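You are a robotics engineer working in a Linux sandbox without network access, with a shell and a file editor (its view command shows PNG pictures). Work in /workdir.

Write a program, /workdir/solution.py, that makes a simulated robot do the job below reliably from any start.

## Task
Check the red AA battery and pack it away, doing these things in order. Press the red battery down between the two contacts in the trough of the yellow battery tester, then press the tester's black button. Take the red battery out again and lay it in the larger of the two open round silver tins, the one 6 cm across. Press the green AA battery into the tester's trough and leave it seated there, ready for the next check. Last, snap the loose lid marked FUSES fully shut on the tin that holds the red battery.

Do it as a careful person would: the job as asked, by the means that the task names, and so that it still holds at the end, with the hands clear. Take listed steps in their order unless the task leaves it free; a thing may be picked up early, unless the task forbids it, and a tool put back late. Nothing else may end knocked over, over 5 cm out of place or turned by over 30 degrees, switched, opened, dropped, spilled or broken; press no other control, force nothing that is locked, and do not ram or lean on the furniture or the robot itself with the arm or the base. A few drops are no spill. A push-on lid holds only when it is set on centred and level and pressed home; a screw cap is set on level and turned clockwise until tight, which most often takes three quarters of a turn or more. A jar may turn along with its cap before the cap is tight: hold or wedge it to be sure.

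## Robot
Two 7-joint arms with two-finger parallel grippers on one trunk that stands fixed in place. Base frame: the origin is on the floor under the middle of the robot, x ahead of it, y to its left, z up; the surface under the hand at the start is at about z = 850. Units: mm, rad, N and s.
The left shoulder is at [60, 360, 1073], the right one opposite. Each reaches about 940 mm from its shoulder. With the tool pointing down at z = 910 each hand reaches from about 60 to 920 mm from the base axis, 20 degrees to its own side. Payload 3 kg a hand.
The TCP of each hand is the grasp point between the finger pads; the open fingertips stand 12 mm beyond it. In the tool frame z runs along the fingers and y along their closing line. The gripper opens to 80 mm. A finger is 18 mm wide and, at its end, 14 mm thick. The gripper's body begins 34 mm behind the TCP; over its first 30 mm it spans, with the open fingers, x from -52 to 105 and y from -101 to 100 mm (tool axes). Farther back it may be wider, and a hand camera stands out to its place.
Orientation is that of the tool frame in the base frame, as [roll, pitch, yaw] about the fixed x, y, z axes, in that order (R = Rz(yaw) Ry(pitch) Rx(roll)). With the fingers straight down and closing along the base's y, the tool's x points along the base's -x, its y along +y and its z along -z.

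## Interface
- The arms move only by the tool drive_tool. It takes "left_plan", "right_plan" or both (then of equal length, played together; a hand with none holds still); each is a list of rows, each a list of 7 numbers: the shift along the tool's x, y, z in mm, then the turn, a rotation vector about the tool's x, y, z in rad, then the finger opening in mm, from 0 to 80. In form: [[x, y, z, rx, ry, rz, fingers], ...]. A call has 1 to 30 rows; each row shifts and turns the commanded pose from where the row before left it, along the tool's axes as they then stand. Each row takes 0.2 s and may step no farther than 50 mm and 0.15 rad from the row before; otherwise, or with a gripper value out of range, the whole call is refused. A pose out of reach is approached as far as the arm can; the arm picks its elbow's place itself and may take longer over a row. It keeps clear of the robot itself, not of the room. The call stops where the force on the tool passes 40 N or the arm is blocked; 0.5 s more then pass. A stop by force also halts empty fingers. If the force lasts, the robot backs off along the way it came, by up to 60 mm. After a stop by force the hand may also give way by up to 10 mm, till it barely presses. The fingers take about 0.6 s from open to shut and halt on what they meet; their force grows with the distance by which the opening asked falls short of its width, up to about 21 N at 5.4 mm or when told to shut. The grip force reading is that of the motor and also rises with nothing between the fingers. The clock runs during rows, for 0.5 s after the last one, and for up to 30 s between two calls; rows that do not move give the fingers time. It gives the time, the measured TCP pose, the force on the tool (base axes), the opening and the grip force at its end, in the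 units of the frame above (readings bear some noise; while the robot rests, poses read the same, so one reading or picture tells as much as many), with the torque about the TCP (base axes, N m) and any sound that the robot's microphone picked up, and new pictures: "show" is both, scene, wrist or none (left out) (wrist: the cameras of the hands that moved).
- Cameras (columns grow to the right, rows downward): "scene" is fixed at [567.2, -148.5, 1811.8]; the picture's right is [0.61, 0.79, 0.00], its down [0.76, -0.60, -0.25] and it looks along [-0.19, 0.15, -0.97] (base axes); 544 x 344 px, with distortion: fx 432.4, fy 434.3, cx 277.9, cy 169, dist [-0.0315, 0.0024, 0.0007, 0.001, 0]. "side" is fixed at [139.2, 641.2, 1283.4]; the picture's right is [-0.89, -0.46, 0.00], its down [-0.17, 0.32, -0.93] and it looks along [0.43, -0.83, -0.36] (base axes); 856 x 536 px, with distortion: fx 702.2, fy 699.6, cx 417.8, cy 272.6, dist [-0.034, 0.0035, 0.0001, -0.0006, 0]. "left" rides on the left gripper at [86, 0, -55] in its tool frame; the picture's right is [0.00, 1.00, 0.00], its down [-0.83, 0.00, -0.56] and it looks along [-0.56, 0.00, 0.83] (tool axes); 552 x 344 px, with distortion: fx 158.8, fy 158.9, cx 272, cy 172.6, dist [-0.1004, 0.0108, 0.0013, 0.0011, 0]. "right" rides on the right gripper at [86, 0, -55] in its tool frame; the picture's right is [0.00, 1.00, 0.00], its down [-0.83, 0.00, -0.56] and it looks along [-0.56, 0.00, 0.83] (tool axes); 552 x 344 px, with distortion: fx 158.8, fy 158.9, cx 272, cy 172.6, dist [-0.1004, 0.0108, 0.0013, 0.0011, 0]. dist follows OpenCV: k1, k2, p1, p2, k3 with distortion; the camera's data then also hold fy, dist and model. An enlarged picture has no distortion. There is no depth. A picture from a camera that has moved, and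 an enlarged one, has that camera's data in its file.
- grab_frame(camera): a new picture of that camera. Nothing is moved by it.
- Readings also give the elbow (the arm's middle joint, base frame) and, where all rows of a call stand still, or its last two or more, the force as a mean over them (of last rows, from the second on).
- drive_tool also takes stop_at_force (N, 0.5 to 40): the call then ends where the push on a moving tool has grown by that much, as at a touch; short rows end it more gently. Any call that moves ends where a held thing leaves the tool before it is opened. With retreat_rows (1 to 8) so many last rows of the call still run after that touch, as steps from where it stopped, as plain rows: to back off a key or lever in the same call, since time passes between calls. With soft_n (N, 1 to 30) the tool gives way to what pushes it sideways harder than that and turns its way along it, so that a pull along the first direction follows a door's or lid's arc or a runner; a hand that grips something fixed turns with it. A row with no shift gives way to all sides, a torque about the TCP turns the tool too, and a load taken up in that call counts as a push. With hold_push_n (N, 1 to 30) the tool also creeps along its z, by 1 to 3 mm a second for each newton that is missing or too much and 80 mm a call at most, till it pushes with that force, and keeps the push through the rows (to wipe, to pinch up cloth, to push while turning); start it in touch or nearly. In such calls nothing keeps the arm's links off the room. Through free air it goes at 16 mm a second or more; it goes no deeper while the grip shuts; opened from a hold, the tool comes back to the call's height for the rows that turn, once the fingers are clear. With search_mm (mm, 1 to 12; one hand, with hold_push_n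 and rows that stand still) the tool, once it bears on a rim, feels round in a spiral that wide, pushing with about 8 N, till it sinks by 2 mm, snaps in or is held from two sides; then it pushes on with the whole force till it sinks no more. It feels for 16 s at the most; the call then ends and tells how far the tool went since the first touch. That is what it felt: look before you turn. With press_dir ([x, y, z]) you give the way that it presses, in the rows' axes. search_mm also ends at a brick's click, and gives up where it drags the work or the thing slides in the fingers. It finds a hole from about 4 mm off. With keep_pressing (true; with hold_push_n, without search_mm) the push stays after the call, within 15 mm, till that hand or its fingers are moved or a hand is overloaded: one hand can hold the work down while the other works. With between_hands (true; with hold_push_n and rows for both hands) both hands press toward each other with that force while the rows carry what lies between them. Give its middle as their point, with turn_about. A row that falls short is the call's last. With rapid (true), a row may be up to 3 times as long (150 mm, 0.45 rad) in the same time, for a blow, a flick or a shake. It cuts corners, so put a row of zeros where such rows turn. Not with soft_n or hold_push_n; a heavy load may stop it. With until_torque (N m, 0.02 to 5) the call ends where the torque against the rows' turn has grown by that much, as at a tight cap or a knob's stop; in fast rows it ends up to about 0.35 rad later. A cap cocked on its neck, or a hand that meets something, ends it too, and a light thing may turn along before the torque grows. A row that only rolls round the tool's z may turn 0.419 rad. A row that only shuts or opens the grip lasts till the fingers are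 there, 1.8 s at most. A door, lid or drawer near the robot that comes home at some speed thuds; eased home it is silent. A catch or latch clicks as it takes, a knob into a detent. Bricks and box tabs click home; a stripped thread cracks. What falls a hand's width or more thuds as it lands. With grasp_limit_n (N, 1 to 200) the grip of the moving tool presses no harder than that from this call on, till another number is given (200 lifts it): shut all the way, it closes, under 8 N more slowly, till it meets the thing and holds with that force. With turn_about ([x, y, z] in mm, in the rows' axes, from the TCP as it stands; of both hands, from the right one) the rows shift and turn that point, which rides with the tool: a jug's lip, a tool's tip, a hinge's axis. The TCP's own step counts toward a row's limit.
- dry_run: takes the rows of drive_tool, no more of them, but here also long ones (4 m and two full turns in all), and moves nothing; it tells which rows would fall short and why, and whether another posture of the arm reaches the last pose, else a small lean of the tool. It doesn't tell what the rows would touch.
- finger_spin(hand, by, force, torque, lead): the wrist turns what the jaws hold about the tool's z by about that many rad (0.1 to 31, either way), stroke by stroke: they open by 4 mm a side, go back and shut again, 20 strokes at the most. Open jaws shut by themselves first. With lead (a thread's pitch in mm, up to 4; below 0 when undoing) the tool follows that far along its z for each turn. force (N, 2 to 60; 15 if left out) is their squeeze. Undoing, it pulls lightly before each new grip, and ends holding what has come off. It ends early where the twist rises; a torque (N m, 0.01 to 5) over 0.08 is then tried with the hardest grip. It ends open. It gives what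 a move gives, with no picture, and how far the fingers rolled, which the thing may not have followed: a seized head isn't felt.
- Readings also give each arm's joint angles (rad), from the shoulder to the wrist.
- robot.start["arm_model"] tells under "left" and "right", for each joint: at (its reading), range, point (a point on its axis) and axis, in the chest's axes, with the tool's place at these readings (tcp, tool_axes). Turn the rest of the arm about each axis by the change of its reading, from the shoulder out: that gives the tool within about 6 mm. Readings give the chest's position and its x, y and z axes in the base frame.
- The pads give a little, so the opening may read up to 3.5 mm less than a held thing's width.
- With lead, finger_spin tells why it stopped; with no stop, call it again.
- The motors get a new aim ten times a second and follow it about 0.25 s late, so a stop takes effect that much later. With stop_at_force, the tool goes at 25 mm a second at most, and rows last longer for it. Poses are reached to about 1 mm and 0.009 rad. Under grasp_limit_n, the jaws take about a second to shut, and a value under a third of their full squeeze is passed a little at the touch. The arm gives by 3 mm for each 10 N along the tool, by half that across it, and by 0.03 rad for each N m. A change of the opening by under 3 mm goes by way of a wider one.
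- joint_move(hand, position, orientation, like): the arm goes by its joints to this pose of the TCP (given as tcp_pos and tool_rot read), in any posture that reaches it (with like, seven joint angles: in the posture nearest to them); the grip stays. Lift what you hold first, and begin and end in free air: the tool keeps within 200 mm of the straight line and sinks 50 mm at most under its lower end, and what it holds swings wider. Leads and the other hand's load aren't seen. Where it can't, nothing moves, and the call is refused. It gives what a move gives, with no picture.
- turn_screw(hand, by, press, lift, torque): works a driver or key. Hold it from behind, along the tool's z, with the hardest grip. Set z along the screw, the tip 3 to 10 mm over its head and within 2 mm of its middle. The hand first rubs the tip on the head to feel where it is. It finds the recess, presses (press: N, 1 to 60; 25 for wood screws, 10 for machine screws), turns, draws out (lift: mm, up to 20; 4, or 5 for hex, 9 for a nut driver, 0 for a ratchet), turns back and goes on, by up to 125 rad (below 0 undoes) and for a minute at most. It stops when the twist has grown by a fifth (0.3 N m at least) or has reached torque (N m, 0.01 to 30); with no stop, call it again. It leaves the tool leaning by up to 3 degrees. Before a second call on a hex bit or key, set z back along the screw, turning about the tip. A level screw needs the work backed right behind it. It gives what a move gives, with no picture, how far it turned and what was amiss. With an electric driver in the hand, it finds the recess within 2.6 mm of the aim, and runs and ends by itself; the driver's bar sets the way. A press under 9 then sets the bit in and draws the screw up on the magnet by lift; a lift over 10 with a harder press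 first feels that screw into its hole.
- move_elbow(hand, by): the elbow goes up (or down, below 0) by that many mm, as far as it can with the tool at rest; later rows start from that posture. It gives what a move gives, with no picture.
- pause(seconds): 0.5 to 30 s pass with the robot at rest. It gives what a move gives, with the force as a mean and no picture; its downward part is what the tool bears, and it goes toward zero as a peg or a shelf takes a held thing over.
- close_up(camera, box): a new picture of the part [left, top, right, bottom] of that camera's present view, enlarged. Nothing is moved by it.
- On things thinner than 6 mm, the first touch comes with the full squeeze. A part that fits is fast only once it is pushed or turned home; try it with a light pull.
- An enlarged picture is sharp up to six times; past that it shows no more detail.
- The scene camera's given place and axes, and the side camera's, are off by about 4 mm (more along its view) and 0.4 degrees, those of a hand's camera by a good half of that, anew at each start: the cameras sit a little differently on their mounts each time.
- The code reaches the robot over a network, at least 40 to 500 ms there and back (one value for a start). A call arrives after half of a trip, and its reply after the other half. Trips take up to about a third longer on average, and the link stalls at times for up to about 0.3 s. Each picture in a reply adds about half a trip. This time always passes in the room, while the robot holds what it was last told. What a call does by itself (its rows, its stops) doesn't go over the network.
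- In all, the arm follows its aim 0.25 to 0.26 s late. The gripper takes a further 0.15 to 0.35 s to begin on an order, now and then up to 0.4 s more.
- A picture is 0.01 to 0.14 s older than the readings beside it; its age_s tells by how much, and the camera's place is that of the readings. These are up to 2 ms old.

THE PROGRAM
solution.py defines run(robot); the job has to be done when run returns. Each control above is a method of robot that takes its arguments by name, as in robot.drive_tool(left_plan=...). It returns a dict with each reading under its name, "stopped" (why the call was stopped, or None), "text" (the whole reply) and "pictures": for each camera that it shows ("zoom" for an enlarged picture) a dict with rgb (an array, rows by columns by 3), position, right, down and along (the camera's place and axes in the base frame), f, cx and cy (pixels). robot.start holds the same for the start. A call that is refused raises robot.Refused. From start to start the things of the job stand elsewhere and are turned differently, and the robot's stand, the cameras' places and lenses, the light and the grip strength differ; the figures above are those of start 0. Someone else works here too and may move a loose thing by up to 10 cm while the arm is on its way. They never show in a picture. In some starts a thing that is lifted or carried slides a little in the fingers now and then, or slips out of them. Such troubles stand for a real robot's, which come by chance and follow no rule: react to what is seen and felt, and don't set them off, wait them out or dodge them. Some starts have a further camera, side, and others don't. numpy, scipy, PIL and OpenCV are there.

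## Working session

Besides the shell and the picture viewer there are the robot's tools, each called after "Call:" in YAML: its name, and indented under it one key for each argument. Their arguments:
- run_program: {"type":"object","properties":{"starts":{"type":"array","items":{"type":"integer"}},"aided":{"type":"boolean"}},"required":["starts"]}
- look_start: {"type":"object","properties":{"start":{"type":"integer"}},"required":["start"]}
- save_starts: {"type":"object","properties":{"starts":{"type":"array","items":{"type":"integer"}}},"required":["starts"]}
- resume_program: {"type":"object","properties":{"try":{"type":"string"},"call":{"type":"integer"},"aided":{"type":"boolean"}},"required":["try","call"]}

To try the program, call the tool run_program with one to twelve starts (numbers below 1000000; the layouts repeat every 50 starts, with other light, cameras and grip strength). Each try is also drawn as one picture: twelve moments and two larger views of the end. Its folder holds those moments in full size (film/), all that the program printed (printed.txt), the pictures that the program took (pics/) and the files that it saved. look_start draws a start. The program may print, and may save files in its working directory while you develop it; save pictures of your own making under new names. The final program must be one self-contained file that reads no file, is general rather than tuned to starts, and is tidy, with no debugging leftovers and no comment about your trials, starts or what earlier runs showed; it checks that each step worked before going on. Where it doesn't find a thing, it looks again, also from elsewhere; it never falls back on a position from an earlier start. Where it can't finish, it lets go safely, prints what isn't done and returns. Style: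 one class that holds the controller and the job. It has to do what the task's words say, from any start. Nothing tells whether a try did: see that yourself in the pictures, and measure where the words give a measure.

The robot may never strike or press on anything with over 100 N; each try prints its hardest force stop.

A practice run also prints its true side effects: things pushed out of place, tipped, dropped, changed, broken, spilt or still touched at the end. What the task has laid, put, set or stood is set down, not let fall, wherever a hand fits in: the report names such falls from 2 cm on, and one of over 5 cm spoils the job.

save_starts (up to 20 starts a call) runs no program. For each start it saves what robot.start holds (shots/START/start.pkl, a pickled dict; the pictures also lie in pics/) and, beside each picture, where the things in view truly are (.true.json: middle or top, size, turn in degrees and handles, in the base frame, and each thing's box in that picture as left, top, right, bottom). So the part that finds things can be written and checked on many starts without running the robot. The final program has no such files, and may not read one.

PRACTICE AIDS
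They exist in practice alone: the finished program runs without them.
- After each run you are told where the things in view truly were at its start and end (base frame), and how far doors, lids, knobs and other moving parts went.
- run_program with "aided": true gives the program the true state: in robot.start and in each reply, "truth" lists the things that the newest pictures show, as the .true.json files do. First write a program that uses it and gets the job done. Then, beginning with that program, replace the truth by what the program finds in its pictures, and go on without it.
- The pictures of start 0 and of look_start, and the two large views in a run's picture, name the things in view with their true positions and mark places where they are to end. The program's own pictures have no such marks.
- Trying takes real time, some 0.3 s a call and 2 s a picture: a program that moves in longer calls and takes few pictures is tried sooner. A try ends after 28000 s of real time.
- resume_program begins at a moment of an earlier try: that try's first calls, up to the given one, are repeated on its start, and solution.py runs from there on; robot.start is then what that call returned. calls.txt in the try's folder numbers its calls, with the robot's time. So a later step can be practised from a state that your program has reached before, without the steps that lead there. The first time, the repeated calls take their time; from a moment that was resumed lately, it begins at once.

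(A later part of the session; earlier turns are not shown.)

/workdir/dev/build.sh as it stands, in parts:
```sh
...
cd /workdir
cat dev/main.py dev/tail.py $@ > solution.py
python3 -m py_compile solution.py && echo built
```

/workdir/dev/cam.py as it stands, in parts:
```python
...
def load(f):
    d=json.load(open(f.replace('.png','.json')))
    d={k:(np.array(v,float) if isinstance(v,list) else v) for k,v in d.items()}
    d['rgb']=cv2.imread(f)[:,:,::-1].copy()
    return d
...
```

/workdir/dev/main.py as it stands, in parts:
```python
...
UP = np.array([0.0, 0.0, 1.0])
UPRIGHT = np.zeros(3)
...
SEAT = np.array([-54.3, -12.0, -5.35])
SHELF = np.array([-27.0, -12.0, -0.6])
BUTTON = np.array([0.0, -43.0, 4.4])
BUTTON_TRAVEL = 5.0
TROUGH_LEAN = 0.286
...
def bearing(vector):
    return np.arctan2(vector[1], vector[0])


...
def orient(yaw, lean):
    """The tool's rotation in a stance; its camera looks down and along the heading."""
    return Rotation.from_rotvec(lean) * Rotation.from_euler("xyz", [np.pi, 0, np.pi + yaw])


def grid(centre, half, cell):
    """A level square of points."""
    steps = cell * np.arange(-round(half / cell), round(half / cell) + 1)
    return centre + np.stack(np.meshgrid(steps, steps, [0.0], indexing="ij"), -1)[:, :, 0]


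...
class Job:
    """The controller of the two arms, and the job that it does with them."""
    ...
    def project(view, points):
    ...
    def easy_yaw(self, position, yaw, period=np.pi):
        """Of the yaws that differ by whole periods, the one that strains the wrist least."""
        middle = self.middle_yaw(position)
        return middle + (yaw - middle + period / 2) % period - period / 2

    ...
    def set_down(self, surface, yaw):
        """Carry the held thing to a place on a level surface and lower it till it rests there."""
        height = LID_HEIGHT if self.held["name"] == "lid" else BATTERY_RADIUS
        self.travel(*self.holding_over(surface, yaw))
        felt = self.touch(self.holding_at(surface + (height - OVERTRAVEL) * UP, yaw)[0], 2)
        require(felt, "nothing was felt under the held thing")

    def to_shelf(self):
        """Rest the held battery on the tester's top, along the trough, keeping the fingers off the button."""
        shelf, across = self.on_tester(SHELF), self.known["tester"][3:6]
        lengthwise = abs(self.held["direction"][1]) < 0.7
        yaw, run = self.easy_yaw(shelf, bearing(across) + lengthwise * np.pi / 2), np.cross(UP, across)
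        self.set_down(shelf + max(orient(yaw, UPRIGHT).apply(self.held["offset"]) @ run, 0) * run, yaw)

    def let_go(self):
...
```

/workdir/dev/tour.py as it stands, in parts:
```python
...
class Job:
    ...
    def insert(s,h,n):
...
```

```bash
cd /workdir && sed -n 150,400p runs/042_start5/log.txt | cut -c1-190
```

```text
116 t179.5 l pick>take_battery>grasp>fingers>drive rows1 [640.3, 22.3, 887.8] F [-0.6, 0.4, 0.0] w 13.3 
       hold [-1.72 -0.    7.24] [-1.    0.01 -0.  ]
#### RESULT 1 right 10 setbacks 1
117 t181.6 l stage>set_down>travel>move>drive rows7 [563.4, -11.3, 900.5] F [-0.2, 0.2, 0.0] w 13.3 
118 t185.7 l stage>set_down>touch>drive rows20 [563.1, -9.6, 863.8] F [-0.8, 0.2, -0.1] w 13.3 TOUCH 17
119 t187.2 l stage>release>fingers>drive rows1 [563.2, -9.5, 863.8] F [0.2, 0.5, -0.4] w 18.4 
120 t188.7 l stage>release>shift>move>drive rows4 [563.2, -8.8, 893.4] F [-0.6, 0.2, 0.0] w 18.4 
121 t192.1 l stage>travel>move>drive rows14 [540.8, -7.0, 905.4] F [0.6, 0.3, -0.7] w 0.0 
122 t193.8 l stage>move>drive rows5 [539.2, -6.3, 866.6] F [-0.6, 0.1, -0.4] w 0.0 
       err [-1.85 -0.16  1.2 ] 0.006
123 t199.7 l stage>drive rows26 [571.1, -14.2, 866.3] F [0.1, 0.9, -0.8] w 0.0 
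124 t200.7 l stage>shift>move>drive rows2 [568.7, -14.2, 866.4] F [-0.1, -0.1, 0.3] w 0.0 
       err [ 1.49 -0.9   0.73] 0.006
125 t202.4 l stage>shift>move>drive rows5 [567.1, -12.9, 910.4] F [0.1, 0.6, 0.5] w 0.0 
#### CASE 2 front -14
126 t204.0 l pick>locate>travel>move>drive rows5 [612.4, -74.9, 948.9] F [-0.7, -0.2, 0.1] w 79.8 
       err [-1.25 -1.63 -1.5 ] 0.006
127    sight pick>locate red afresh  [588.05 -18.76 856.08  -0.22  -0.98   0.02  -0.22] 0.97 dT [ 1.05  0.24 -0.92] dyaw -0.7 tilt 167
128 t206.3 l pick>locate>travel>move>drive rows3 [646.1, -29.0, 949.7] F [0.9, -0.1, -0.2] w 79.8 
129    sight pick>locate red   [587.44 -18.54 856.08  -0.22  -0.98   0.01  -0.68] 0.92 dT [ 0.44  0.46 -0.92] dyaw -0.6 tilt 167
       stereo red [588.02 -18.72 856.1   -0.22  -0.98   0.01  -0.15] 0.83 dT [ 1.02  0.28 -0.9 ] dyaw -0.6 tilt 167
130    sight pick>take_battery>neighbours>refresh tester   [667.92  31.63 875.     1.    -0.02   0.     0.06] 1.0 dT [ 0.71  0.58 13.  ]
       GRIPS [(50, 9.0, 1.0), (14, 15.0, -0.0)]
131 t208.7 l pick>take_battery>travel>move>drive rows5 [579.0, -16.4, 909.9] F [0.2, 0.3, 0.7] w 59.9 
132    sight pick>take_battery>refresh red   [587.62 -18.78 857.65  -0.22  -0.98   0.    -0.  ] 1.0 dT [0.62 0.22 0.65] dyaw -0.7 tilt 167
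133 t212.5 l pick>take_battery>touch>drive rows21 [579.2, -18.0, 876.5] F [0.9, -0.9, 0.7] w 59.9 TOUCH 15
134 t214.0 l pick>take_battery>shift>move>drive rows4 [580.0, -18.6, 905.9] F [-0.4, -0.1, 0.2] w 59.9 
135 t217.5 l pick>take_battery>travel>move>drive rows14 [585.0, -33.3, 909.9] F [-0.1, -0.8, 0.4] w 24.8 
136    sight pick>take_battery>refresh red   [587.96 -17.91 857.65  -0.22  -0.98  -0.01  -0.01] 0.92 dT [0.96 1.09 0.65] dyaw -0.7 tilt 167
137 t222.7 l pick>take_battery>touch>drive rows21 [585.7, -32.4, 865.9] F [0.0, 0.4, 0.1] w 24.8 
138 t223.9 l pick>take_battery>grasp>fingers>drive rows1 [585.7, -32.4, 866.0] F [-0.1, -0.6, 0.2] w 13.2 
       hold [13.88 -0.    8.31] [-1.    0.   -0.01]
139 t226.0 l pick>take_battery>grip_deeper>to_shelf>set_down>travel>move>drive rows7 [640.0, 19.8, 903.2] F [-0.1, 0.1, -0.4] w 13.2 
       err [-0.71 -0.31  1.99] 0.006
140 t228.5 l pick>take_battery>grip_deeper>to_shelf>set_down>touch>drive rows13 [640.6, 20.9, 889.7] F [-1.4, 0.1, -0.6] w 13.2 TOUCH 9
141 t230.1 l pick>take_battery>grip_deeper>release>fingers>drive rows1 [640.6, 20.9, 889.8] F [-0.3, -0.1, -0.6] w 19.3 
142 t231.6 l pick>take_battery>grip_deeper>release>shift>move>drive rows4 [641.7, 21.0, 919.4] F [-0.1, -0.5, 0.1] w 19.3 
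!!!! RuntimeError('red: put down to be taken afresh')
143 t232.4 l pick>let_go>open_up>lift_clear>drive rows1 [641.6, 20.0, 925.5] F [0.7, -0.7, 0.4] w 19.3 
144 t234.9 l pick>locate>travel>move>drive rows9 [674.6, -15.9, 951.4] F [-0.7, -0.4, 0.0] w 80.1 
145    sight pick>locate red afresh  [642.39  35.06 880.47  -0.02  -1.     0.01  -0.09] 1.0 dT [ 0.39  1.06 -0.53] dyaw -0.3 tilt 172
146 t236.9 l pick>locate>travel>move>drive rows3 [704.9, 31.9, 949.8] F [-0.6, -0.2, 0.7] w 80.1 
       err [ 2.33 -0.46 -0.6 ] 0.004
147    sight pick>locate red   [641.92  34.89 880.47  -0.02  -1.     0.01  -0.46] 0.93 dT [-0.08  0.89 -0.53] dyaw -0.3 tilt 172
       stereo red [642.23  35.06 880.9   -0.02  -1.    -0.    -0.12] 0.88 dT [ 0.23  1.06 -0.1 ] dyaw -0.1 tilt 172
148    sight pick>take_battery>is_seated>refresh tester   [668.93  32.1  875.     1.    -0.01   0.    -0.13] 0.88 dT [ 0.8   0.72 13.  ]
       GRIPS [(14, 0.0, 0.0), (50, 3.0, 0.0), (50, 3.0, 0.0), (14, 15.0, 0.0), (14, 15.0, 0.0)]
149 t240.0 l pick>take_battery>travel>move>drive rows9 [641.6, 34.9, 932.2] F [-0.1, -0.4, 0.8] w 24.4 
150    sight pick>take_battery>refresh red   [641.58  34.78 880.9   -0.03  -1.     0.01  -0.45] 0.88 dT [-0.42  0.78 -0.1 ] dyaw -0.7 tilt 172
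151 t245.1 l pick>take_battery>touch>drive rows21 [641.2, 33.0, 888.4] F [0.0, -0.3, 0.7] w 24.4 
152 t246.4 l pick>take_battery>grasp>fingers>drive rows1 [641.3, 33.0, 888.5] F [0.0, 0.3, 0.6] w 13.2 
       err [-0.62 -1.44  0.24] 0.006
       hold [2.05 0.   7.61] [-1.  0. -0.]
#### RESULT 2 front -14 setbacks 1
153 t248.7 l stage>set_down>travel>move>drive rows8 [647.3, -66.9, 901.5] F [0.1, 0.4, -1.1] w 13.2 
154 t252.7 l stage>set_down>touch>drive rows20 [647.4, -65.4, 864.3] F [-0.3, 0.4, 0.7] w 13.2 TOUCH 17
155 t254.0 l stage>release>fingers>drive rows1 [647.3, -65.6, 864.4] F [0.3, -0.5, 0.2] w 18.2 
156 t255.5 l stage>release>shift>move>drive rows4 [647.6, -65.1, 894.9] F [0.6, 0.0, 0.9] w 18.2 
157 t259.0 l stage>travel>move>drive rows14 [662.3, -81.3, 907.1] F [-0.3, -0.1, 0.4] w 0.0 
       err [-1.64 -0.43  1.7 ] 0.004
158 t260.8 l stage>move>drive rows6 [662.8, -81.0, 864.2] F [-0.6, -0.1, -0.4] w 0.0 
       err [-1.14 -0.13 -1.2 ] 0.004
159 t266.5 l stage>drive rows25 [643.6, -58.4, 864.5] F [0.2, 0.3, 0.3] w 0.0 
160 t267.6 l stage>shift>move>drive rows2 [645.3, -60.9, 864.3] F [0.0, 0.3, 0.2] w 0.0 
161 t269.2 l stage>shift>move>drive rows5 [644.9, -60.5, 910.4] F [0.2, -0.3, 0.0] w 0.0 
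#### CASE 3 right 44
162 t270.7 l pick>locate>travel>move>drive rows4 [658.2, -101.2, 947.8] F [0.0, -0.8, -0.2] w 79.9 
       err [-2.92  0.75 -2.6 ] 0.002
163    sight pick>locate red afresh  [633.59 -47.12 856.39  -0.74  -0.67   0.01  -0.78] 0.95 dT [ 0.59  0.88 -0.61] dyaw -0.1 tilt 167
164 t272.7 l pick>locate>travel>move>drive rows3 [692.2, -56.2, 949.4] F [-0.9, 0.6, -0.1] w 79.9 
       err [-1.38  0.12 -1.  ] 0.003
165    sight pick>locate red   [633.23 -47.03 856.39  -0.74  -0.67   0.01  -0.49] 0.9 dT [ 0.23  0.97 -0.61] dyaw -0.1 tilt 167
       stereo red [633.38 -47.06 856.72  -0.74  -0.67   0.01  -0.69] 0.9 dT [ 0.38  0.94 -0.28] dyaw -0.2 tilt 167
166    sight pick>take_battery>neighbours>refresh tester   [668.89  32.13 875.     1.    -0.01   0.     0.07] 1.0 dT [ 0.78  0.64 13.  ]
       GRIPS [(14, 15.0, 0.0), (14, -0.0, 4.5)]
167 t277.1 l pick>take_battery>travel>move>drive rows15 [623.9, -56.7, 910.3] F [-0.3, 0.4, -0.3] w 25.3 
       err [1.7  0.37 0.65] 0.003
168 t282.0 l pick>take_battery>touch>drive rows21 [623.9, -57.7, 864.9] F [-0.4, -0.4, 0.1] w 25.3 
169 t283.3 l pick>take_battery>grasp>fingers>drive rows1 [623.8, -57.7, 864.8] F [-0.2, 0.5, -0.9] w 13.4 
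       hold [14.21 -0.    7.18] [-1.    0.   -0.01]
170 t285.7 l pick>take_battery>grip_deeper>to_shelf>set_down>travel>move>drive rows9 [642.9, 21.2, 900.4] F [-0.5, -0.3, -0.9] w 13.4 
171 t288.3 l pick>take_battery>grip_deeper>to_shelf>set_down>touch>drive rows12 [642.1, 19.9, 888.8] F [-0.2, 0.4, 0.1] w 13.4 TOUCH 9
172 t289.5 l pick>take_battery>grip_deeper>release>fingers>drive rows1 [642.1, 19.9, 888.8] F [0.7, 0.8, 0.0] w 19.4 
173 t291.0 l pick>take_battery>grip_deeper>release>shift>move>drive rows4 [641.2, 20.9, 918.2] F [-0.3, -0.7, -0.1] w 19.4 
!!!! RuntimeError('red: put down to be taken afresh')
174 t291.9 l pick>let_go>open_up>lift_clear>drive rows1 [642.1, 21.3, 925.5] F [-0.6, -0.2, 0.0] w 19.4 
175 t294.4 l pick>locate>travel>move>drive rows9 [678.3, -17.2, 949.6] F [0.3, -0.4, 0.4] w 80.3 
       err [ 1.72 -0.02 -0.8 ] 0.005
176    sight pick>locate red afresh  [643.92  34.29 880.74  -0.03  -1.     0.02  -0.1 ] 1.0 dT [ 0.92  0.29 -0.26] dyaw -0.6 tilt 172
177 t296.3 l pick>locate>travel>move>drive rows3 [705.2, 34.2, 950.7] F [-0.6, -0.3, -0.1] w 80.3 
       err [1.27 2.51 0.3 ] 0.006
178    sight pick>locate red   [643.12  34.45 880.74  -0.02  -1.    -0.    -0.41] 0.95 dT [ 0.12  0.45 -0.26] dyaw -0.3 tilt 172
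       stereo red [643.7   34.41 880.88  -0.02  -1.    -0.    -0.01] 0.82 dT [ 0.7   0.41 -0.12] dyaw -0.1 tilt 172
179    sight pick>take_battery>is_seated>refresh tester   [668.73  32.33 875.     1.    -0.01   0.    -0.18] 0.86 dT [ 0.61  0.89 13.  ]
       GRIPS [(14, 0.0, 0.0), (50, 3.0, -0.0), (50, 3.0, -0.0), (14, 15.0, -0.0), (14, 15.0, -0.0)]
180 t299.4 l pick>take_battery>travel>move>drive rows9 [643.3, 35.1, 932.5] F [0.0, -0.1, -0.7] w 24.5 
181    sight pick>take_battery>refresh red   [642.89  34.29 880.88  -0.03  -1.     0.01  -0.49] 0.85 dT [-0.11  0.29 -0.12] dyaw -0.6 tilt 172
182 t304.6 l pick>take_battery>touch>drive rows21 [643.4, 33.0, 887.1] F [0.0, -0.7, 0.0] w 24.5 
183 t306.0 l pick>take_battery>grasp>fingers>drive rows1 [643.4, 33.0, 887.3] F [-0.6, -0.4, 0.3] w 13.6 
       hold [1.39 0.   6.43] [-1.  0. -0.]
#### RESULT 3 right 44 setbacks 1
184 t308.7 l stage>set_down>travel>move>drive rows10 [563.0, 37.6, 899.6] F [-0.3, -0.3, 0.0] w 13.6 
185 t312.8 l stage>set_down>touch>drive rows20 [564.0, 37.6, 863.4] F [0.3, 0.8, 0.3] w 13.6 TOUCH 17
186 t314.3 l stage>release>fingers>drive rows1 [564.0, 37.6, 863.4] F [-0.4, 0.4, -0.6] w 18.5 
187 t315.7 l stage>release>shift>move>drive rows4 [563.7, 36.5, 892.6] F [0.9, 0.6, -1.0] w 18.5 
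188 t319.2 l stage>travel>move>drive rows14 [554.8, 58.8, 905.4] F [-0.5, 0.6, 0.0] w 0.1 
189 t320.8 l stage>move>drive rows5 [555.2, 59.0, 865.6] F [0.7, 0.4, -0.1] w 0.1 
190 t326.5 l stage>drive rows25 [567.8, 32.1, 864.7] F [1.0, 0.2, -0.4] w 0.1 
191 t327.5 l stage>shift>move>drive rows2 [566.7, 35.0, 865.1] F [-0.3, 0.5, -0.4] w 0.1 
192 t329.2 l stage>shift>move>drive rows5 [567.2, 34.0, 909.0] F [0.1, -0.4, 0.2] w 0.1 
#### CASE 4 front -63
193 t331.1 l pick>locate>travel>move>drive rows6 [603.6, -37.8, 951.8] F [-0.2, -0.1, 0.2] w 79.9 
       err [-2.19 -0.97  1.4 ] 0.006
194    sight pick>locate red afresh  [576.11  17.35 856.81  -0.9   -0.44   0.03  -0.09] 1.0 dT [ 1.11  0.35 -0.19] dyaw -0.1 tilt 90
195 t333.1 l pick>locate>travel>move>drive rows3 [637.9, 10.5, 950.5] F [-0.3, 0.5, 0.3] w 79.9 
196    sight pick>locate red   [576.15  17.91 856.81  -0.9   -0.43   0.01   0.13] 0.98 dT [ 1.15  0.91 -0.19] dyaw -0.6 tilt 90
       stereo red [576.28  17.55 856.06  -0.9   -0.44   0.01   0.05] 1.0 dT [ 1.28  0.55 -0.94] dyaw -0.0 tilt 90
197    sight pick>take_battery>neighbours>refresh tester   [668.88  32.25 875.     1.    -0.01   0.     0.02] 1.0 dT [ 0.74  0.87 13.  ]
       GRIPS [(14, 0.0, 0.0), (14, 15.0, -0.0)]
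198 t337.9 l pick>take_battery>travel>move>drive rows17 [575.2, 18.6, 910.2] F [0.0, 0.8, -0.1] w 24.9 
       err [-1.08  1.05  0.55] 0.005
199 t342.7 l pick>take_battery>touch>drive rows21 [576.5, 17.2, 864.9] F [-0.7, 0.1, 0.1] w 24.9 
200 t344.0 l pick>take_battery>grasp>fingers>drive rows1 [576.5, 17.2, 864.9] F [-0.1, -0.3, 0.1] w 13.2 
       hold [-0.04 -0.    7.25] [-1.    0.   -0.01]
#### RESULT 4 front -63 setbacks 0
201 t346.5 l stage>set_down>travel>move>drive rows9 [644.7, -62.7, 899.4] F [0.5, -0.2, -0.4] w 13.2 
       err [-2.06 -1.18 -0.86] 0.006
202 t350.6 l stage>set_down>touch>drive rows20 [646.5, -62.2, 865.0] F [0.2, 0.4, -0.7] w 13.2 TOUCH 17
203 t351.8 l stage>release>fingers>drive rows1 [646.5, -62.1, 865.0] F [0.4, 0.5, 0.2] w 18.4 
204 t353.3 l stage>release>shift>move>drive rows4 [645.3, -62.8, 895.1] F [-0.2, -0.4, -0.6] w 18.4 
205 t356.7 l stage>travel>move>drive rows14 [652.5, -83.2, 903.2] F [1.1, -0.6, -0.4] w 0.0 
       err [ 0.29 -0.37 -2.2 ] 0.006
206 t358.4 l stage>move>drive rows5 [651.2, -83.9, 864.8] F [-1.2, -0.1, -0.1] w 0.0 
       err [-1.01 -1.07 -0.6 ] 0.006
207 t364.0 l stage>drive rows25 [644.4, -53.0, 866.1] F [-1.0, -0.8, 0.0] w 0.0 
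208 t365.1 l stage>shift>move>drive rows2 [645.4, -55.3, 865.2] F [-0.1, -0.4, 0.6] w 0.0 
209 t366.7 l stage>shift>move>drive rows5 [644.7, -55.8, 911.0] F [-0.6, -0.3, -0.5] w 0.0 
#### CASE 5 right 15
210 t368.8 l pick>locate>travel>move>drive rows7 [669.6, -93.2, 950.0] F [0.0, 0.8, -0.7] w 80.2 
211    sight pick>locate red afresh  [639.61 -36.23 856.85  -0.98  -0.19   0.04  -0.18] 1.0 dT [ 0.61  0.77 -0.15] dyaw -0.2 tilt 167
212 t371.0 l pick>locate>travel>move>drive rows3 [703.7, -43.8, 952.3] F [0.6, -1.0, -0.5] w 80.2 
       err [1.77 2.5  1.9 ] 0.005
213    sight pick>locate red   [639.62 -36.29 856.85  -0.98  -0.17   0.03  -0.01] 1.0 dT [ 0.62  0.71 -0.15] dyaw -1.1 tilt 167
       stereo red [639.66 -36.27 856.87  -0.98  -0.18   0.03  -0.09] 0.98 dT [ 0.66  0.73 -0.13] dyaw -0.5 tilt 167
214    sight pick>take_battery>neighbours>refresh tester   [669.    32.56 875.     1.    -0.01   0.     0.04] 1.0 dT [ 0.9   1.03 13.  ]
       GRIPS [(50, 9.0, 0.0)]
215 t373.9 l pick>take_battery>travel>move>drive rows8 [640.7, -47.5, 908.9] F [-0.2, -0.4, -0.4] w 60.1 
       err [-0.6  -2.38 -0.75] 0.005
216 t378.9 l pick>take_battery>touch>drive rows21 [640.9, -46.2, 864.5] F [-0.3, 0.3, 0.0] w 60.1 
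217 t380.7 l pick>take_battery>grasp>fingers>drive rows1 [641.1, -46.1, 864.6] F [0.7, -0.4, 0.1] w 49.2 
       hold [9.93 0.   6.95] [-0.   -1.   -0.02]
218 t384.1 l pick>take_battery>grip_deeper>to_shelf>set_down>travel>move>drive rows13 [653.8, 20.8, 899.5] F [0.6, 1.1, -0.1] w 49.2 
       err [ 1.97  0.09 -0.69] 0.006
219 t386.6 l pick>take_battery>grip_deeper>to_shelf>set_down>touch>drive rows12 [653.6, 19.6, 889.3] F [-0.2, 0.7, 1.1] w 49.2 TOUCH 9 heard: click, click
220 t388.1 l pick>take_battery>grip_deeper>release>fingers>drive rows1 [653.4, 20.6, 888.5] F [0.5, -0.5, 0.5] w 55.4 
221 t389.5 l pick>take_battery>grip_deeper>release>shift>move>drive rows4 [651.9, 20.6, 918.5] F [-0.3, 0.1, -0.3] w 55.4 
       err [-1.52  0.59 -0.56] 0.007
!!!! RuntimeError('red: put down to be taken afresh')
222 t390.4 l pick>let_go>open_up>lift_clear>drive rows1 [652.8, 19.8, 924.2] F [0.8, 0.0, -0.3] w 55.4 
223 t392.0 l pick>locate>travel>move>drive rows5 [675.2, -33.4, 950.2] F [-0.6, -0.3, 1.4] w 80.1 
       err [-1.91 -1.21 -0.2 ] 0.005
224    sight pick>locate red afresh  [645.79  19.2  880.34  -0.02  -1.     0.04  -0.04] 1.0 dT [ 0.79  0.2  -0.66] dyaw -1.1 tilt 167
225 t394.2 l pick>locate>travel>move>drive rows3 [706.4, 14.4, 950.2] F [-0.5, 0.0, -0.1] w 80.1 
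       err [ 1.09 -1.79 -0.2 ] 0.003
226    sight pick>locate red   [645.35  19.29 880.34  -0.01  -1.     0.     0.05] 1.0 dT [ 0.35  0.29 -0.66] dyaw -0.5 tilt 167
       stereo red [645.45  19.41 880.78  -0.01  -1.    -0.    -0.02] 1.0 dT [ 0.45  0.41 -0.22] dyaw -0.4 tilt 167
227    sight pick>take_battery>is_seated>refresh tester   [670.45  30.82 875.     1.     0.     0.    -0.06] 0.82 dT [ 0.46  0.78 13.  ]
       GRIPS [(14, 0.0, 0.0), (50, 3.0, 0.0), (50, 3.0, 0.0), (14, 15.0, 0.0), (14, 15.0, 0.0)]
228 t397.3 l pick>take_battery>travel>move>drive rows9 [646.4, 20.7, 932.7] F [-0.1, 0.1, -0.8] w 25.4 
       err [ 0.95  1.29 -0.08] 0.011
229    sight pick>take_battery>refresh red   [644.79  19.54 880.78  -0.01  -1.     0.     0.03] 0.98 dT [-0.21  0.54 -0.22] dyaw -0.6 tilt 167
230 t402.4 l pick>take_battery>touch>drive rows21 [646.0, 20.7, 888.9] F [0.2, -0.1, -0.1] w 25.4 
231 t403.7 l pick>take_battery>grasp>fingers>drive rows1 [646.1, 20.7, 889.0] F [-0.4, 0.1, -0.4] w 13.1 
       hold [-1.33 -0.    8.21] [-1.    0.01  0.  ]
#### RESULT 5 right 15 setbacks 1
232 t406.3 l let_go>put_back>set_down>travel>move>drive rows10 [577.9, 19.1, 900.6] F [0.1, -0.5, 0.5] w 13.1 
233 t410.6 l let_go>put_back>set_down>touch>drive rows20 [577.5, 18.8, 865.1] F [0.5, -0.7, 0.4] w 13.1 TOUCH 18
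234 t412.2 l let_go>put_back>release>fingers>drive rows1 [577.5, 18.9, 865.0] F [-0.1, -0.6, 0.9] w 19.3 
235 t413.7 l let_go>put_back>release>shift>move>drive rows4 [578.6, 20.0, 895.7] F [0.6, 0.0, -0.1] w 19.3 
       err [1.03 1.19 0.63] 0.003
236 t414.9 l let_go>open_up>lift_clear>drive rows3 [577.2, 19.8, 924.3] F [1.3, -0.1, -0.4] w 19.3 
```

```bash
cd /workdir && ls runs/042_start5/pics | sed -n 1,400p | tr '\n' ' ' | cut -c1-1500; echo; grep -n "heard" runs/04[12]_start*/log.txt | cut -c1-200; cat dev/cramp.py
```

```text
000_left.json 000_left.png 000_right.json 000_right.png 000_scene.json 000_scene.png 000_side.json 000_side.png 001_left.json 001_left.png 002_zoom.json 002_zoom.png 003_zoom.json 003_zoom.png 004_zoom.json 004_zoom.png 005_left.json 005_left.png 006_zoom.json 006_zoom.png 007_right.json 007_right.png 009_zoom.json 009_zoom.png 010_left.json 010_left.png 011_zoom.json 011_zoom.png 012_left.json 012_left.png 013_zoom.json 013_zoom.png 014_zoom.json 014_zoom.png 015_zoom.json 015_zoom.png 016_zoom.json 016_zoom.png 018_right.json 018_right.png 019_zoom.json 019_zoom.png 020_left.json 020_left.png 021_zoom.json 021_zoom.png 022_zoom.json 022_zoom.png 023_right.json 023_right.png 024_zoom.json 024_zoom.png 025_zoom.json 025_zoom.png 026_zoom.json 026_zoom.png 030_zoom.json 030_zoom.png 033_zoom.json 033_zoom.png 035_zoom.json 035_zoom.png 038_zoom.json 038_zoom.png 045_zoom.json 045_zoom.png 047_zoom.json 047_zoom.png 049_zoom.json 049_zoom.png 052_left.json 052_left.png 053_zoom.json 053_zoom.png 055_zoom.json 055_zoom.png 058_zoom.json 058_zoom.png 060_zoom.json 060_zoom.png 077_zoom.json 077_zoom.png 080_zoom.json 080_zoom.png 081_zoom.json 081_zoom.png 083_zoom.json 083_zoom.png 095_zoom.json 095_zoom.png 097_zoom.json 097_zoom.png 098_zoom.json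 098_zoom.png 100_zoom.json 100_zoom.png 117_zoom.json 117_zoom.png 119_zoom.json 119_zoom.png 120_zoom.json 120_zoom.png 132_zoom.json 132_zoom.png 134_zoom.json 134_zoom.png 135_zoom.json 135_zoom.png 138_zoom.json 138_zoom.png 153_z

runs/042_start5/log.txt:303:219 t386.6 l pick>take_battery>grip_deeper>to_shelf>set_down>touch>drive rows12 [653.6, 19.6, 889.3] F [-0.2, 0.7, 1.1] w 49.2 TOUCH 9 heard: click, click


class Cramped(Logged):
    """Rolls the green battery against the tester or the tin at a slant, then takes it again."""
    def pick(self):
        for k in range(ATTEMPTS):
            try:
                self.take_battery(self.which, self.locate(self.which, "tester"))
                return k
            except self.setbacks as e:
                self.log("!!!!", repr(e))
                if not isinstance(e, RuntimeError):
                    _tb.print_exc(file=self.f)
                self.let_go()
        return None

    def free_grips(self, battery, neighbours):
        out = super().free_grips(battery, neighbours)
        self.log("       GRIPS", [(round(w), round(float((p - battery[:3]) @ r), 1), round(float((p - battery[:3]) @ np.cross(UP, r)), 1)) for p, r, w in out])
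        return out

    def stage(self, rng):
        for _ in range(200):
            wall = rng.choice(WALLS)
            slant = np.radians(rng.uniform(*SLANTS[rng.integers(len(SLANTS))])) * rng.choice([-1, 1])
            across = self.place("tester")[3:6]
            if wall == "tin":
                out = heading(rng.uniform(0, 2 * np.pi))
                foot = self.place("tin")[:3] + 31 * out
            else:
                out = {"front": -across, "left": np.cross(UP, across), "right": -np.cross(UP, across)}[wall]
                foot = self.on_tester(CASE_MIDDLE) + (46 if wall == "front" else 45) * out + rng.uniform(-40, 40) * np.cross(UP, out)
            foot[2] = self.table
            push = -heading(bearing(out) + slant)
            axis = np.cross(UP, push)
            axis *= np.sign(axis @ out)
            centre = foot + 25 * axis - 7.6 * push
            staged = centre - 24 * push
            others = [n for n in ("tester", "tin", "lid") if n in self.known]
            ok = all(self.room(n, q) > r for n in others for q, r in ((staged, 29), (staged - 22 * push, 25), (centre, 7), (centre + 20 * axis, 7)))
            ok = ok and all(apart(q, self.other) > 58 for q in (staged, staged - 22 * push, centre))
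            if ok and apart(staged, self.shoulder()) < REACH - 40 and staged[0] < self.known["tester"][0] + 10 and staged[0] > self.known["tester"][0] - 150:
                break
        else:
            raise RuntimeError("no staging place")
        self.set_down(staged, self.easy_yaw(staged, bearing(axis)))
        self.release(5)
        yaw = self.easy_yaw(staged, bearing(push))
        low = (FINGERTIP + 3) * UP
        self.travel(staged - 22 * push + low + 40 * UP, yaw, opening=0)
        self.move((staged - 22 * push + low, yaw, UPRIGHT), step=10)
        self.drive([(centre - 16.3 * push + low, yaw, UPRIGHT)], 1.2, stop_at_force=3)
        self.shift(-3 * push)
        self.shift(45 * UP)
        self.known[self.which][:3] = centre + BATTERY_RADIUS * UP
        return wall, np.degrees(slant)

    def run(self):
        rng = np.random.default_rng(int(self.robot.start["pictures"]["scene"]["rgb"].sum()))
        self.which = str(rng.choice(BATTERIES))
        self.achieve(self.survey)
        self.other = self.place([b for b in BATTERIES if b != self.which][0]).copy()
        self.place("tin")
        if self.pick() is None:
            return
        for case in range(CASES):
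            try:
                wall, slant = self.stage(rng)
            except self.setbacks as e:
                self.log("#### staging failed", repr(e))
                self.let_go()
                wall, slant = "?", 0
            self.log("#### CASE", case, wall, round(slant))
            k = self.pick()
            self.log("#### RESULT", case, wall, round(slant), "setbacks", k)
            print(self.which, "case", wall, round(slant), "setbacks", k)
            if k is None:
                return
        self.let_go()


def run(robot):
    job = Cramped(robot)
    try:
        job.run()
    finally:
        import pickle
        pickle.dump(job.data, open("data.pkl", "wb"))


CASES = 6
WALLS = ["front", "left", "right", "right", "tin"]
SLANTS = [(0, 25), (0, 45), (40, 90)]
```

```bash
cd /workdir && python3 - <<'E'
import json, numpy as np, cv2, glob
from PIL import Image
import sys
sys.path.insert(0,'dev')
import main as M
# top-down rectification of a tester zoom with a mm grid
for f in ['runs/042_start5/pics/033_zoom']:
    j=json.load(open(f+'.json')); print({k:j[k] for k in j if k!='rgb'})
    rgb=np.array(Image.open(f+'.png').convert('RGB')).astype(np.float32)
    view={'rgb':rgb,'eye':np.array(j['position']),'axes':np.array([j['right'],j['down'],j['along']]),'focal':np.array([j['f'],j.get('fy',j['f'])]),'middle':np.array([j['cx'],j['cy']]),'dist':np.zeros(5)}
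    c=np.array([667.36,30.72,876.06])
    g=M.grid(c+[-20,-12,0],60,0.15)
    px=M.Job.project(view,g).astype(np.float32)
    im=cv2.remap(rgb,px[...,0],px[...,1],cv2.INTER_LINEAR).astype(np.uint8).copy()
    for k in range(-80,41,10):
        r=int((k+80)/0.15); cv2.line(im,(0,r),(12,r),(0,0,255),1); cv2.putText(im,str(k),(14,r+4),0,0.4,(0,0,255),1)
    for k in range(-70,41,10):
        r=int((k+72)/0.15); cv2.line(im,(r,0),(r,12),(0,0,255),1); cv2.putText(im,str(k),(r-10,24),0,0.4,(0,0,255),1)
    Image.fromarray(im).save('dev/m1.png')
E
```

```text
{'position': [573.2, 113.6, 1011.2], 'right': [0.7177, 0.6963, -0.0021], 'down': [0.578, -0.5941, 0.5594], 'along': [0.3883, -0.4027, -0.8289], 'f': 728.1, 'cx': 230.9, 'cy': 95.8, 'age_s': 0.051}
```

View /workdir/dev/m1.png

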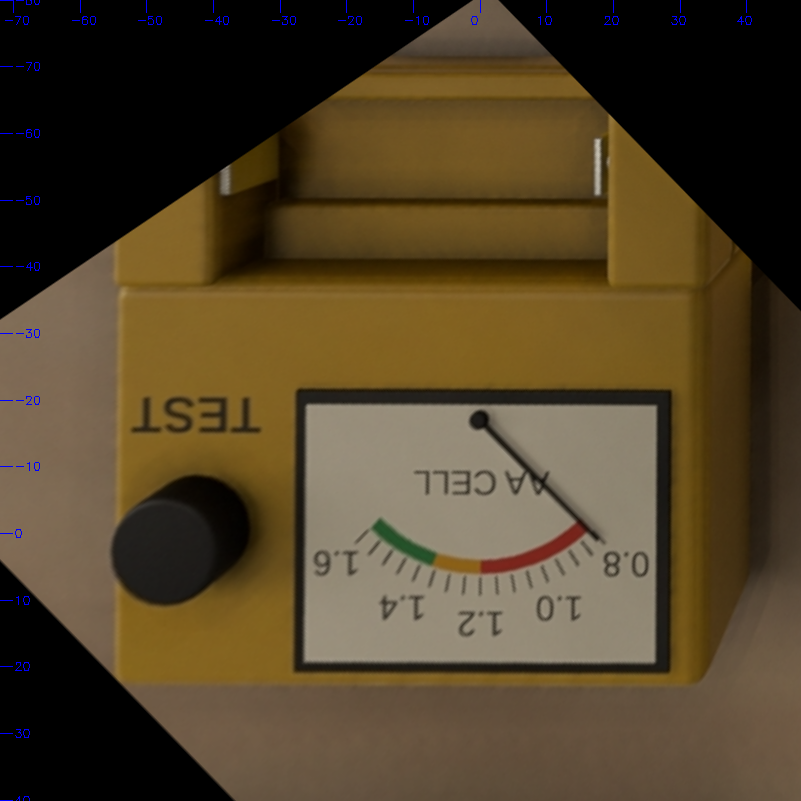

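```bash
cd /workdir && python3 - <<'E'
s=open('dev/main.py').read()
old='''        lengthwise = abs(self.held["direction"][1]) < 0.7
        yaw, run = self.easy_yaw(shelf, bearing(across) + lengthwise * np.pi / 2), np.cross(UP, across)
        self.set_down(shelf + max(orient(yaw, UPRIGHT).apply(self.held["offset"]) @ run, 0) * run, yaw)
'''
new='''        by_ends, run = abs(self.held["direction"][1]) > 0.7, np.cross(UP, across)
        yaw = self.easy_yaw(shelf, bearing(across if by_ends else run))
        aside = BY_ENDS_ASIDE if by_ends else max(orient(yaw, UPRIGHT).apply(self.held["offset"]) @ run, 0)
        self.set_down(shelf + aside * run, yaw)
'''
assert old in s
s=s.replace(old,new)
old='''SHELF = np.array([-27.0, -12.0, -0.6])
'''
new='''SHELF = np.array([-27.0, -12.0, -0.6])
BY_ENDS_ASIDE = 21.0
'''
s=s.replace(old,new)
open('dev/main.py','w').write(s)
E
cat dev/build.sh; sed -i 's/^WALLS = .*/WALLS = ["front", "left", "right", "right", "right", "tin"]/; s/^SLANTS = .*/SLANTS = [(0, 20), (0, 25), (0, 45), (40, 90)]/' dev/cramp.py; dev/build.sh dev/cramp.py && python3 -c "import ast;ast.parse(open('solution.py').read())"
```

```text
#!/bin/bash
cd /workdir
cat dev/main.py dev/tail.py $@ > solution.py
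python3 -m py_compile solution.py && echo built
built
```

Call:
run_program:
  starts: [5,2,3,8,17]
  aided: true

```text
start 5: the program ran to its end; ended at 422 s after 239 calls; force stops 0; side effects: none; picture: runs/043_start5/film.png
truly, at the start (base frame, mm): aa battery middle [581.0, 130.0, 857.0], turned 122.0 degrees; cell tester trough top [611.0, 20.0, 862.0], turned -90.0 degrees; cell tester test button middle [665.0, -11.0, 876.0], slid to -0.0 (shut 0.0, open 5.0); fuse tin middle [498.0, -340.0, 862.0], turned -58.0 degrees; aa battery middle [555.0, -70.0, 857.0], turned 28.0 degrees; cell tester spring contact middle [611.0, 50.0, 869.0], slid to -0.0 (shut 0.0, open 1.0); cell tester middle [644.0, 20.0, 862.0], turned -90.0 degrees; fuse tin lid middle [590.0, -260.0, 856.0], turned -90.0 degrees; aa battery middle [737.0, 300.0, 857.0], turned -82.0 degrees; kitchen scale tare button middle [764.0, -55.0, 869.0], slid to -0.0 (shut 0.0, open 2.0); kitchen scale middle [850.0, 0.0, 859.0], turned -90.0 degrees; pick-up magnet middle [740.0, -130.0, 872.0], turned -90.0 degrees; steel parts dish middle [925.0, 185.0, 871.0], turned -90.0 degrees; screw tin lid middle [880.0, 325.0, 867.0], turned -90.0 degrees; screw tin middle [880.0, 325.0, 861.0], turned -90.0 degrees
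truly, at the end (base frame, mm): aa battery middle [582.0, 130.0, 857.0], turned 122.0 degrees; cell tester trough top [612.0, 21.0, 862.0], turned -90.0 degrees; cell tester test button middle [666.0, -10.0, 876.0], slid to -0.0 (shut 0.0, open 5.0); fuse tin middle [498.0, -340.0, 862.0], turned -58.0 degrees; aa battery middle [555.0, -70.0, 857.0], turned 28.0 degrees; cell tester spring contact middle [612.0, 50.0, 869.0], slid to -0.0 (shut 0.0, open 1.0); cell tester middle [645.0, 21.0, 862.0], turned -90.0 degrees; cell tester plunger contact middle [612.0, -11.0, 869.0], slid to 0.0 (shut 0.0, open 7.0); aa battery middle [737.0, 300.0, 857.0], turned -82.0 degrees; kitchen scale tare button middle [764.0, -55.0, 869.0], slid to -0.0 (shut 0.0, open 2.0); kitchen scale middle [850.0, 0.0, 859.0], turned -90.0 degrees; pick-up magnet middle [740.0, -130.0, 872.0], turned -90.0 degrees; steel parts dish middle [925.0, 185.0, 871.0], turned -90.0 degrees; screw tin lid middle [880.0, 325.0, 867.0], turned -90.0 degrees; screw tin middle [880.0, 325.0, 861.0], turned -90.0 degrees; fuse tin lid middle [590.0, -260.0, 856.0], turned -90.0 degrees
truly, parts that move: cell tester test button slides from 0 (shut) to 5 (open) mm: -0 at the start, -0 to -0 on the way, -0 at the end; cell tester spring contact slides from 0 (shut) to 1 (open) mm: -0 at the start, -0 to -0 on the way, -0 at the end; kitchen scale tare button slides from 0 (shut) to 2 (open) mm: -0 at the start, -0 to -0 on the way, -0 at the end; cell tester plunger contact slides from 0 (shut) to 7 (open) mm: 0 at the start, 0 to 0 on the way, 0 at the end; blue binder clip jaw turns from 0 (shut) to 38 (open) degrees: -0 at the start, -0 to -0 on the way, -0 at the end
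red case front -18 setbacks 1
red case right 31 setbacks 1
red case right 8 setbacks 1
red case left -11 setbacks 1
red case right 44 setbacks 1
red case front -21 setbacks 1

start 2: the program ran to its end; ended at 344 s after 193 calls; force stops 0; side effects: none; picture: runs/043_start2/film.png
truly, at the start (base frame, mm): aa battery middle [623.0, 246.0, 857.0], turned 123.0 degrees; cell tester trough top [661.0, 20.0, 862.0], turned -90.0 degrees; cell tester test button middle [715.0, -11.0, 876.0], slid to -0.0 (shut 0.0, open 5.0); fuse tin middle [529.0, -196.0, 862.0], turned -115.0 degrees; aa battery middle [582.0, -45.0, 857.0], turned 102.0 degrees; fuse tin lid middle [640.0, -260.0, 856.0], turned -90.0 degrees; cell tester spring contact middle [661.0, 50.0, 869.0], slid to -0.0 (shut 0.0, open 1.0); cell tester middle [694.0, 20.0, 862.0], turned -90.0 degrees; pick-up magnet middle [790.0, -130.0, 872.0], turned -90.0 degrees; kitchen scale tare button middle [814.0, -55.0, 869.0], slid to -0.0 (shut 0.0, open 2.0); aa battery middle [787.0, 300.0, 857.0], turned -82.0 degrees; silver disc tin middle [887.0, -478.0, 871.0], turned -90.0 degrees; kitchen scale middle [900.0, 0.0, 859.0], turned -90.0 degrees
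truly, at the end (base frame, mm): aa battery middle [623.0, 246.0, 857.0], turned 123.0 degrees; cell tester trough top [662.0, 22.0, 862.0], turned -91.0 degrees; cell tester test button middle [715.0, -10.0, 876.0], slid to -0.0 (shut 0.0, open 5.0); fuse tin middle [529.0, -196.0, 862.0], turned -115.0 degrees; aa battery middle [643.0, -43.0, 857.0], turned -146.0 degrees; cell tester plunger contact middle [661.0, -10.0, 869.0], slid to 0.0 (shut 0.0, open 7.0); cell tester middle [694.0, 21.0, 862.0], turned -91.0 degrees; cell tester spring contact middle [662.0, 52.0, 869.0], slid to -0.0 (shut 0.0, open 1.0); pick-up magnet middle [790.0, -130.0, 872.0], turned -90.0 degrees; kitchen scale tare button middle [814.0, -55.0, 869.0], slid to -0.0 (shut 0.0, open 2.0); fuse tin lid middle [640.0, -260.0, 856.0], turned -90.0 degrees; kitchen scale middle [900.0, 0.0, 859.0], turned -90.0 degrees; aa battery middle [787.0, 300.0, 857.0], turned -82.0 degrees; eraser middle [1035.0, -55.0, 856.0], turned -82.0 degrees; steel parts dish middle [975.0, 185.0, 871.0], turned -90.0 degrees; blue binder clip middle [1033.0, -160.0, 854.0], turned -150.0 degrees
truly, parts that move: cell tester test button slides from 0 (shut) to 5 (open) mm: -0 at the start, -0 to -0 on the way, -0 at the end; cell tester spring contact slides from 0 (shut) to 1 (open) mm: -0 at the start, -0 to -0 on the way, -0 at the end; kitchen scale tare button slides from 0 (shut) to 2 (open) mm: -0 at the start, -0 to -0 on the way, -0 at the end; cell tester plunger contact slides from 0 (shut) to 7 (open) mm: 0 at the start, 0 to 0 on the way, 0 at the end
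green case front 80 setbacks 0
green case left 13 setbacks 1
green case right 13 setbacks 0
green case left 25 setbacks 1
green case left -36 setbacks 0
green case right 35 setbacks 0

start 3: the program ran to its end; ended at 420 s after 228 calls; force stops 0; side effects: none; picture: runs/043_start3/film.png
truly, at the start (base frame, mm): aa battery middle [640.0, 200.0, 857.0], turned -90.0 degrees; cell tester trough top [661.0, 70.0, 862.0], turned -90.0 degrees; cell tester test button middle [715.0, 39.0, 876.0], slid to -0.0 (shut 0.0, open 5.0); fuse tin middle [715.0, -72.0, 862.0], turned -125.0 degrees; aa battery middle [593.0, -28.0, 857.0], turned 30.0 degrees; fuse tin lid middle [640.0, -210.0, 856.0], turned -90.0 degrees; cell tester plunger contact middle [661.0, 38.0, 869.0], slid to 0.0 (shut 0.0, open 7.0); cell tester middle [694.0, 70.0, 862.0], turned -90.0 degrees; pick-up magnet middle [790.0, -80.0, 872.0], turned -90.0 degrees; silver disc tin middle [887.0, -428.0, 871.0], turned -90.0 degrees
truly, at the end (base frame, mm): aa battery middle [640.0, 200.0, 857.0], turned -90.0 degrees; cell tester trough top [662.0, 71.0, 862.0], turned -90.0 degrees; cell tester test button middle [716.0, 40.0, 876.0], slid to -0.0 (shut 0.0, open 5.0); fuse tin middle [715.0, -72.0, 862.0], turned -125.0 degrees; aa battery middle [591.0, -28.0, 857.0], turned -150.0 degrees; cell tester plunger contact middle [662.0, 39.0, 869.0], slid to 0.0 (shut 0.0, open 7.0); cell tester spring contact middle [662.0, 100.0, 869.0], slid to -0.0 (shut 0.0, open 1.0); cell tester middle [695.0, 71.0, 862.0], turned -90.0 degrees; fuse tin lid middle [640.0, -210.0, 856.0], turned -90.0 degrees; pick-up magnet middle [790.0, -80.0, 872.0], turned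 -90.0 degrees; kitchen scale tare button middle [814.0, -5.0, 869.0], slid to -0.0 (shut 0.0, open 2.0); kitchen scale middle [900.0, 50.0, 859.0], turned -90.0 degrees; aa battery middle [787.0, 350.0, 857.0], turned -82.0 degrees; eraser middle [1035.0, -5.0, 856.0], turned -82.0 degrees
truly, parts that move: cell tester test button slides from 0 (shut) to 5 (open) mm: -0 at the start, -0 to -0 on the way, -0 at the end; cell tester plunger contact slides from 0 (shut) to 7 (open) mm: 0 at the start, 0 to 0 on the way, 0 at the end; cell tester spring contact slides from 0 (shut) to 1 (open) mm: -0 at the start, -0 to -0 on the way, -0 at the end; kitchen scale tare button slides from 0 (shut) to 2 (open) mm: -0 at the start, -0 to -0 on the way, -0 at the end; blue binder clip jaw turns from 0 (shut) to 38 (open) degrees: -0 at the start, -0 to -0 on the way, -0 at the end; blue binder clip lever turns from 0 (shut) to 160 (open) degrees: -0 at the start, -0 to -0 on the way, -0 at the end
green case left -42 setbacks 1
green case front 17 setbacks 1
green case front 5 setbacks 1
green case right -46 setbacks 0
green case front -2 setbacks 1
green case left 7 setbacks 1

start 8: the program ran to its end; ended at 390 s after 201 calls; force stops 0; side effects: none; picture: runs/043_start8/film.png
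truly, at the start (base frame, mm): aa battery middle [643.0, 368.0, 857.0], turned -56.0 degrees; cell tester trough top [661.0, 120.0, 862.0], turned -90.0 degrees; cell tester test button middle [715.0, 89.0, 876.0], slid to -0.0 (shut 0.0, open 5.0); fuse tin middle [739.0, -198.0, 862.0], turned 134.0 degrees; aa battery middle [588.0, 34.0, 857.0], turned 141.0 degrees; cell tester spring contact middle [661.0, 150.0, 869.0], slid to -0.0 (shut 0.0, open 1.0); cell tester middle [694.0, 120.0, 862.0], turned -90.0 degrees; fuse tin lid middle [640.0, -160.0, 856.0], turned -90.0 degrees; aa battery middle [787.0, 400.0, 857.0], turned -82.0 degrees; kitchen scale tare button middle [814.0, 45.0, 869.0], slid to -0.0 (shut 0.0, open 2.0)
truly, at the end (base frame, mm): aa battery middle [684.0, 191.0, 857.0], turned 123.0 degrees; cell tester trough top [662.0, 118.0, 862.0], turned -90.0 degrees; cell tester test button middle [716.0, 88.0, 876.0], slid to -0.0 (shut 0.0, open 5.0); fuse tin middle [739.0, -198.0, 862.0], turned 134.0 degrees; aa battery middle [588.0, 34.0, 857.0], turned 141.0 degrees; cell tester spring contact middle [662.0, 148.0, 869.0], slid to -0.0 (shut 0.0, open 1.0); cell tester middle [695.0, 118.0, 862.0], turned -90.0 degrees; cell tester plunger contact middle [662.0, 86.0, 869.0], slid to 0.0 (shut 0.0, open 7.0); kitchen scale tare button middle [814.0, 45.0, 869.0], slid to -0.0 (shut 0.0, open 2.0); kitchen scale middle [900.0, 100.0, 859.0], turned -90.0 degrees; aa battery middle [787.0, 400.0, 857.0], turned -82.0 degrees; pick-up magnet middle [790.0, -30.0, 872.0], turned -90.0 degrees; steel parts dish middle [975.0, 285.0, 871.0], turned -90.0 degrees; screw tin lid middle [930.0, 425.0, 867.0], turned -90.0 degrees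; screw tin middle [930.0, 425.0, 861.0], turned -90.0 degrees; fuse tin lid middle [640.0, -160.0, 856.0], turned -90.0 degrees
truly, parts that move: cell tester test button slides from 0 (shut) to 5 (open) mm: -0 at the start, -0 to -0 on the way, -0 at the end; cell tester spring contact slides from 0 (shut) to 1 (open) mm: -0 at the start, -0 to -0 on the way, -0 at the end; kitchen scale tare button slides from 0 (shut) to 2 (open) mm: -0 at the start, -0 to -0 on the way, -0 at the end; cell tester plunger contact slides from 0 (shut) to 7 (open) mm: 0 at the start, 0 to 0 on the way, 0 at the end; top right parts cabinet drawer slides from 0 (shut) to 125 (open) mm: 0 at the start, 0 to 0 on the way, 0 at the end; blue binder clip jaw turns from 0 (shut) to 38 (open) degrees: -0 at the start, -0 to -0 on the way, -0 at the end
red case front 18 setbacks 1
red case front 61 setbacks 0
red case left 63 setbacks 0
red case front 3 setbacks 1
red case left -57 setbacks 0
red case left 20 setbacks 1

start 17: the program ran to its end; ended at 417 s after 225 calls; force stops 0; side effects: none; picture: runs/043_start17/film.png
truly, at the start (base frame, mm): aa battery middle [661.0, 202.0, 857.0], turned -133.0 degrees; cell tester trough top [661.0, 70.0, 862.0], turned -90.0 degrees; cell tester test button middle [715.0, 39.0, 876.0], slid to -0.0 (shut 0.0, open 5.0); fuse tin middle [765.0, -172.0, 862.0], turned 178.0 degrees; aa battery middle [593.0, 10.0, 857.0], turned 7.0 degrees; fuse tin lid middle [640.0, -210.0, 856.0], turned -90.0 degrees; cell tester middle [694.0, 70.0, 862.0], turned -90.0 degrees; cell tester plunger contact middle [661.0, 38.0, 869.0], slid to 0.0 (shut 0.0, open 7.0); aa battery middle [787.0, 350.0, 857.0], turned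 -82.0 degrees; kitchen scale tare button middle [814.0, -5.0, 869.0], slid to -0.0 (shut 0.0, open 2.0); pick-up magnet middle [790.0, -80.0, 872.0], turned -90.0 degrees; screw tin lid middle [930.0, 375.0, 867.0], turned -90.0 degrees; kitchen scale middle [900.0, 50.0, 859.0], turned -90.0 degrees; screw tin middle [930.0, 375.0, 861.0], turned -90.0 degrees; steel parts dish middle [975.0, 235.0, 871.0], turned -90.0 degrees
truly, at the end (base frame, mm): aa battery middle [633.0, 127.0, 857.0], turned -65.0 degrees; cell tester trough top [663.0, 70.0, 862.0], turned -91.0 degrees; cell tester test button middle [716.0, 38.0, 876.0], slid to -0.0 (shut 0.0, open 5.0); fuse tin middle [765.0, -172.0, 862.0], turned 178.0 degrees; aa battery middle [593.0, 10.0, 857.0], turned 7.0 degrees; cell tester middle [695.0, 69.0, 862.0], turned -91.0 degrees; cell tester plunger contact middle [662.0, 38.0, 869.0], slid to 0.0 (shut 0.0, open 7.0); kitchen scale tare button middle [814.0, -5.0, 869.0], slid to -0.0 (shut 0.0, open 2.0); pick-up magnet middle [790.0, -80.0, 872.0], turned -90.0 degrees; aa battery middle [787.0, 350.0, 857.0], turned -82.0 degrees; kitchen scale middle [900.0, 50.0, 859.0], turned -90.0 degrees; fuse tin lid middle [640.0, -210.0, 856.0], turned -90.0 degrees; steel parts dish middle [975.0, 235.0, 871.0], turned -90.0 degrees; screw tin lid middle [930.0, 375.0, 867.0], turned -90.0 degrees; screw tin middle [930.0, 375.0, 861.0], turned -90.0 degrees; eraser middle [1035.0, -5.0, 856.0], turned -82.0 degrees
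truly, parts that move: cell tester test button slides from 0 (shut) to 5 (open) mm: -0 at the start, -0 to -0 on the way, -0 at the end; cell tester plunger contact slides from 0 (shut) to 7 (open) mm: 0 at the start, 0 to 0 on the way, 0 at the end; kitchen scale tare button slides from 0 (shut) to 2 (open) mm: -0 at the start, -0 to -0 on the way, -0 at the end; cell tester spring contact slides from 0 (shut) to 1 (open) mm: -0 at the start, -0 to -0 on the way, -0 at the end; blue binder clip jaw turns from 0 (shut) to 38 (open) degrees: -0 at the start, -0 to -0 on the way, -0 at the end
red case right 44 setbacks 1
red case left 2 setbacks 1
red case left -14 setbacks 1
red case front -37 setbacks 1
red case left -42 setbacks 1
red case front 26 setbacks 0
```

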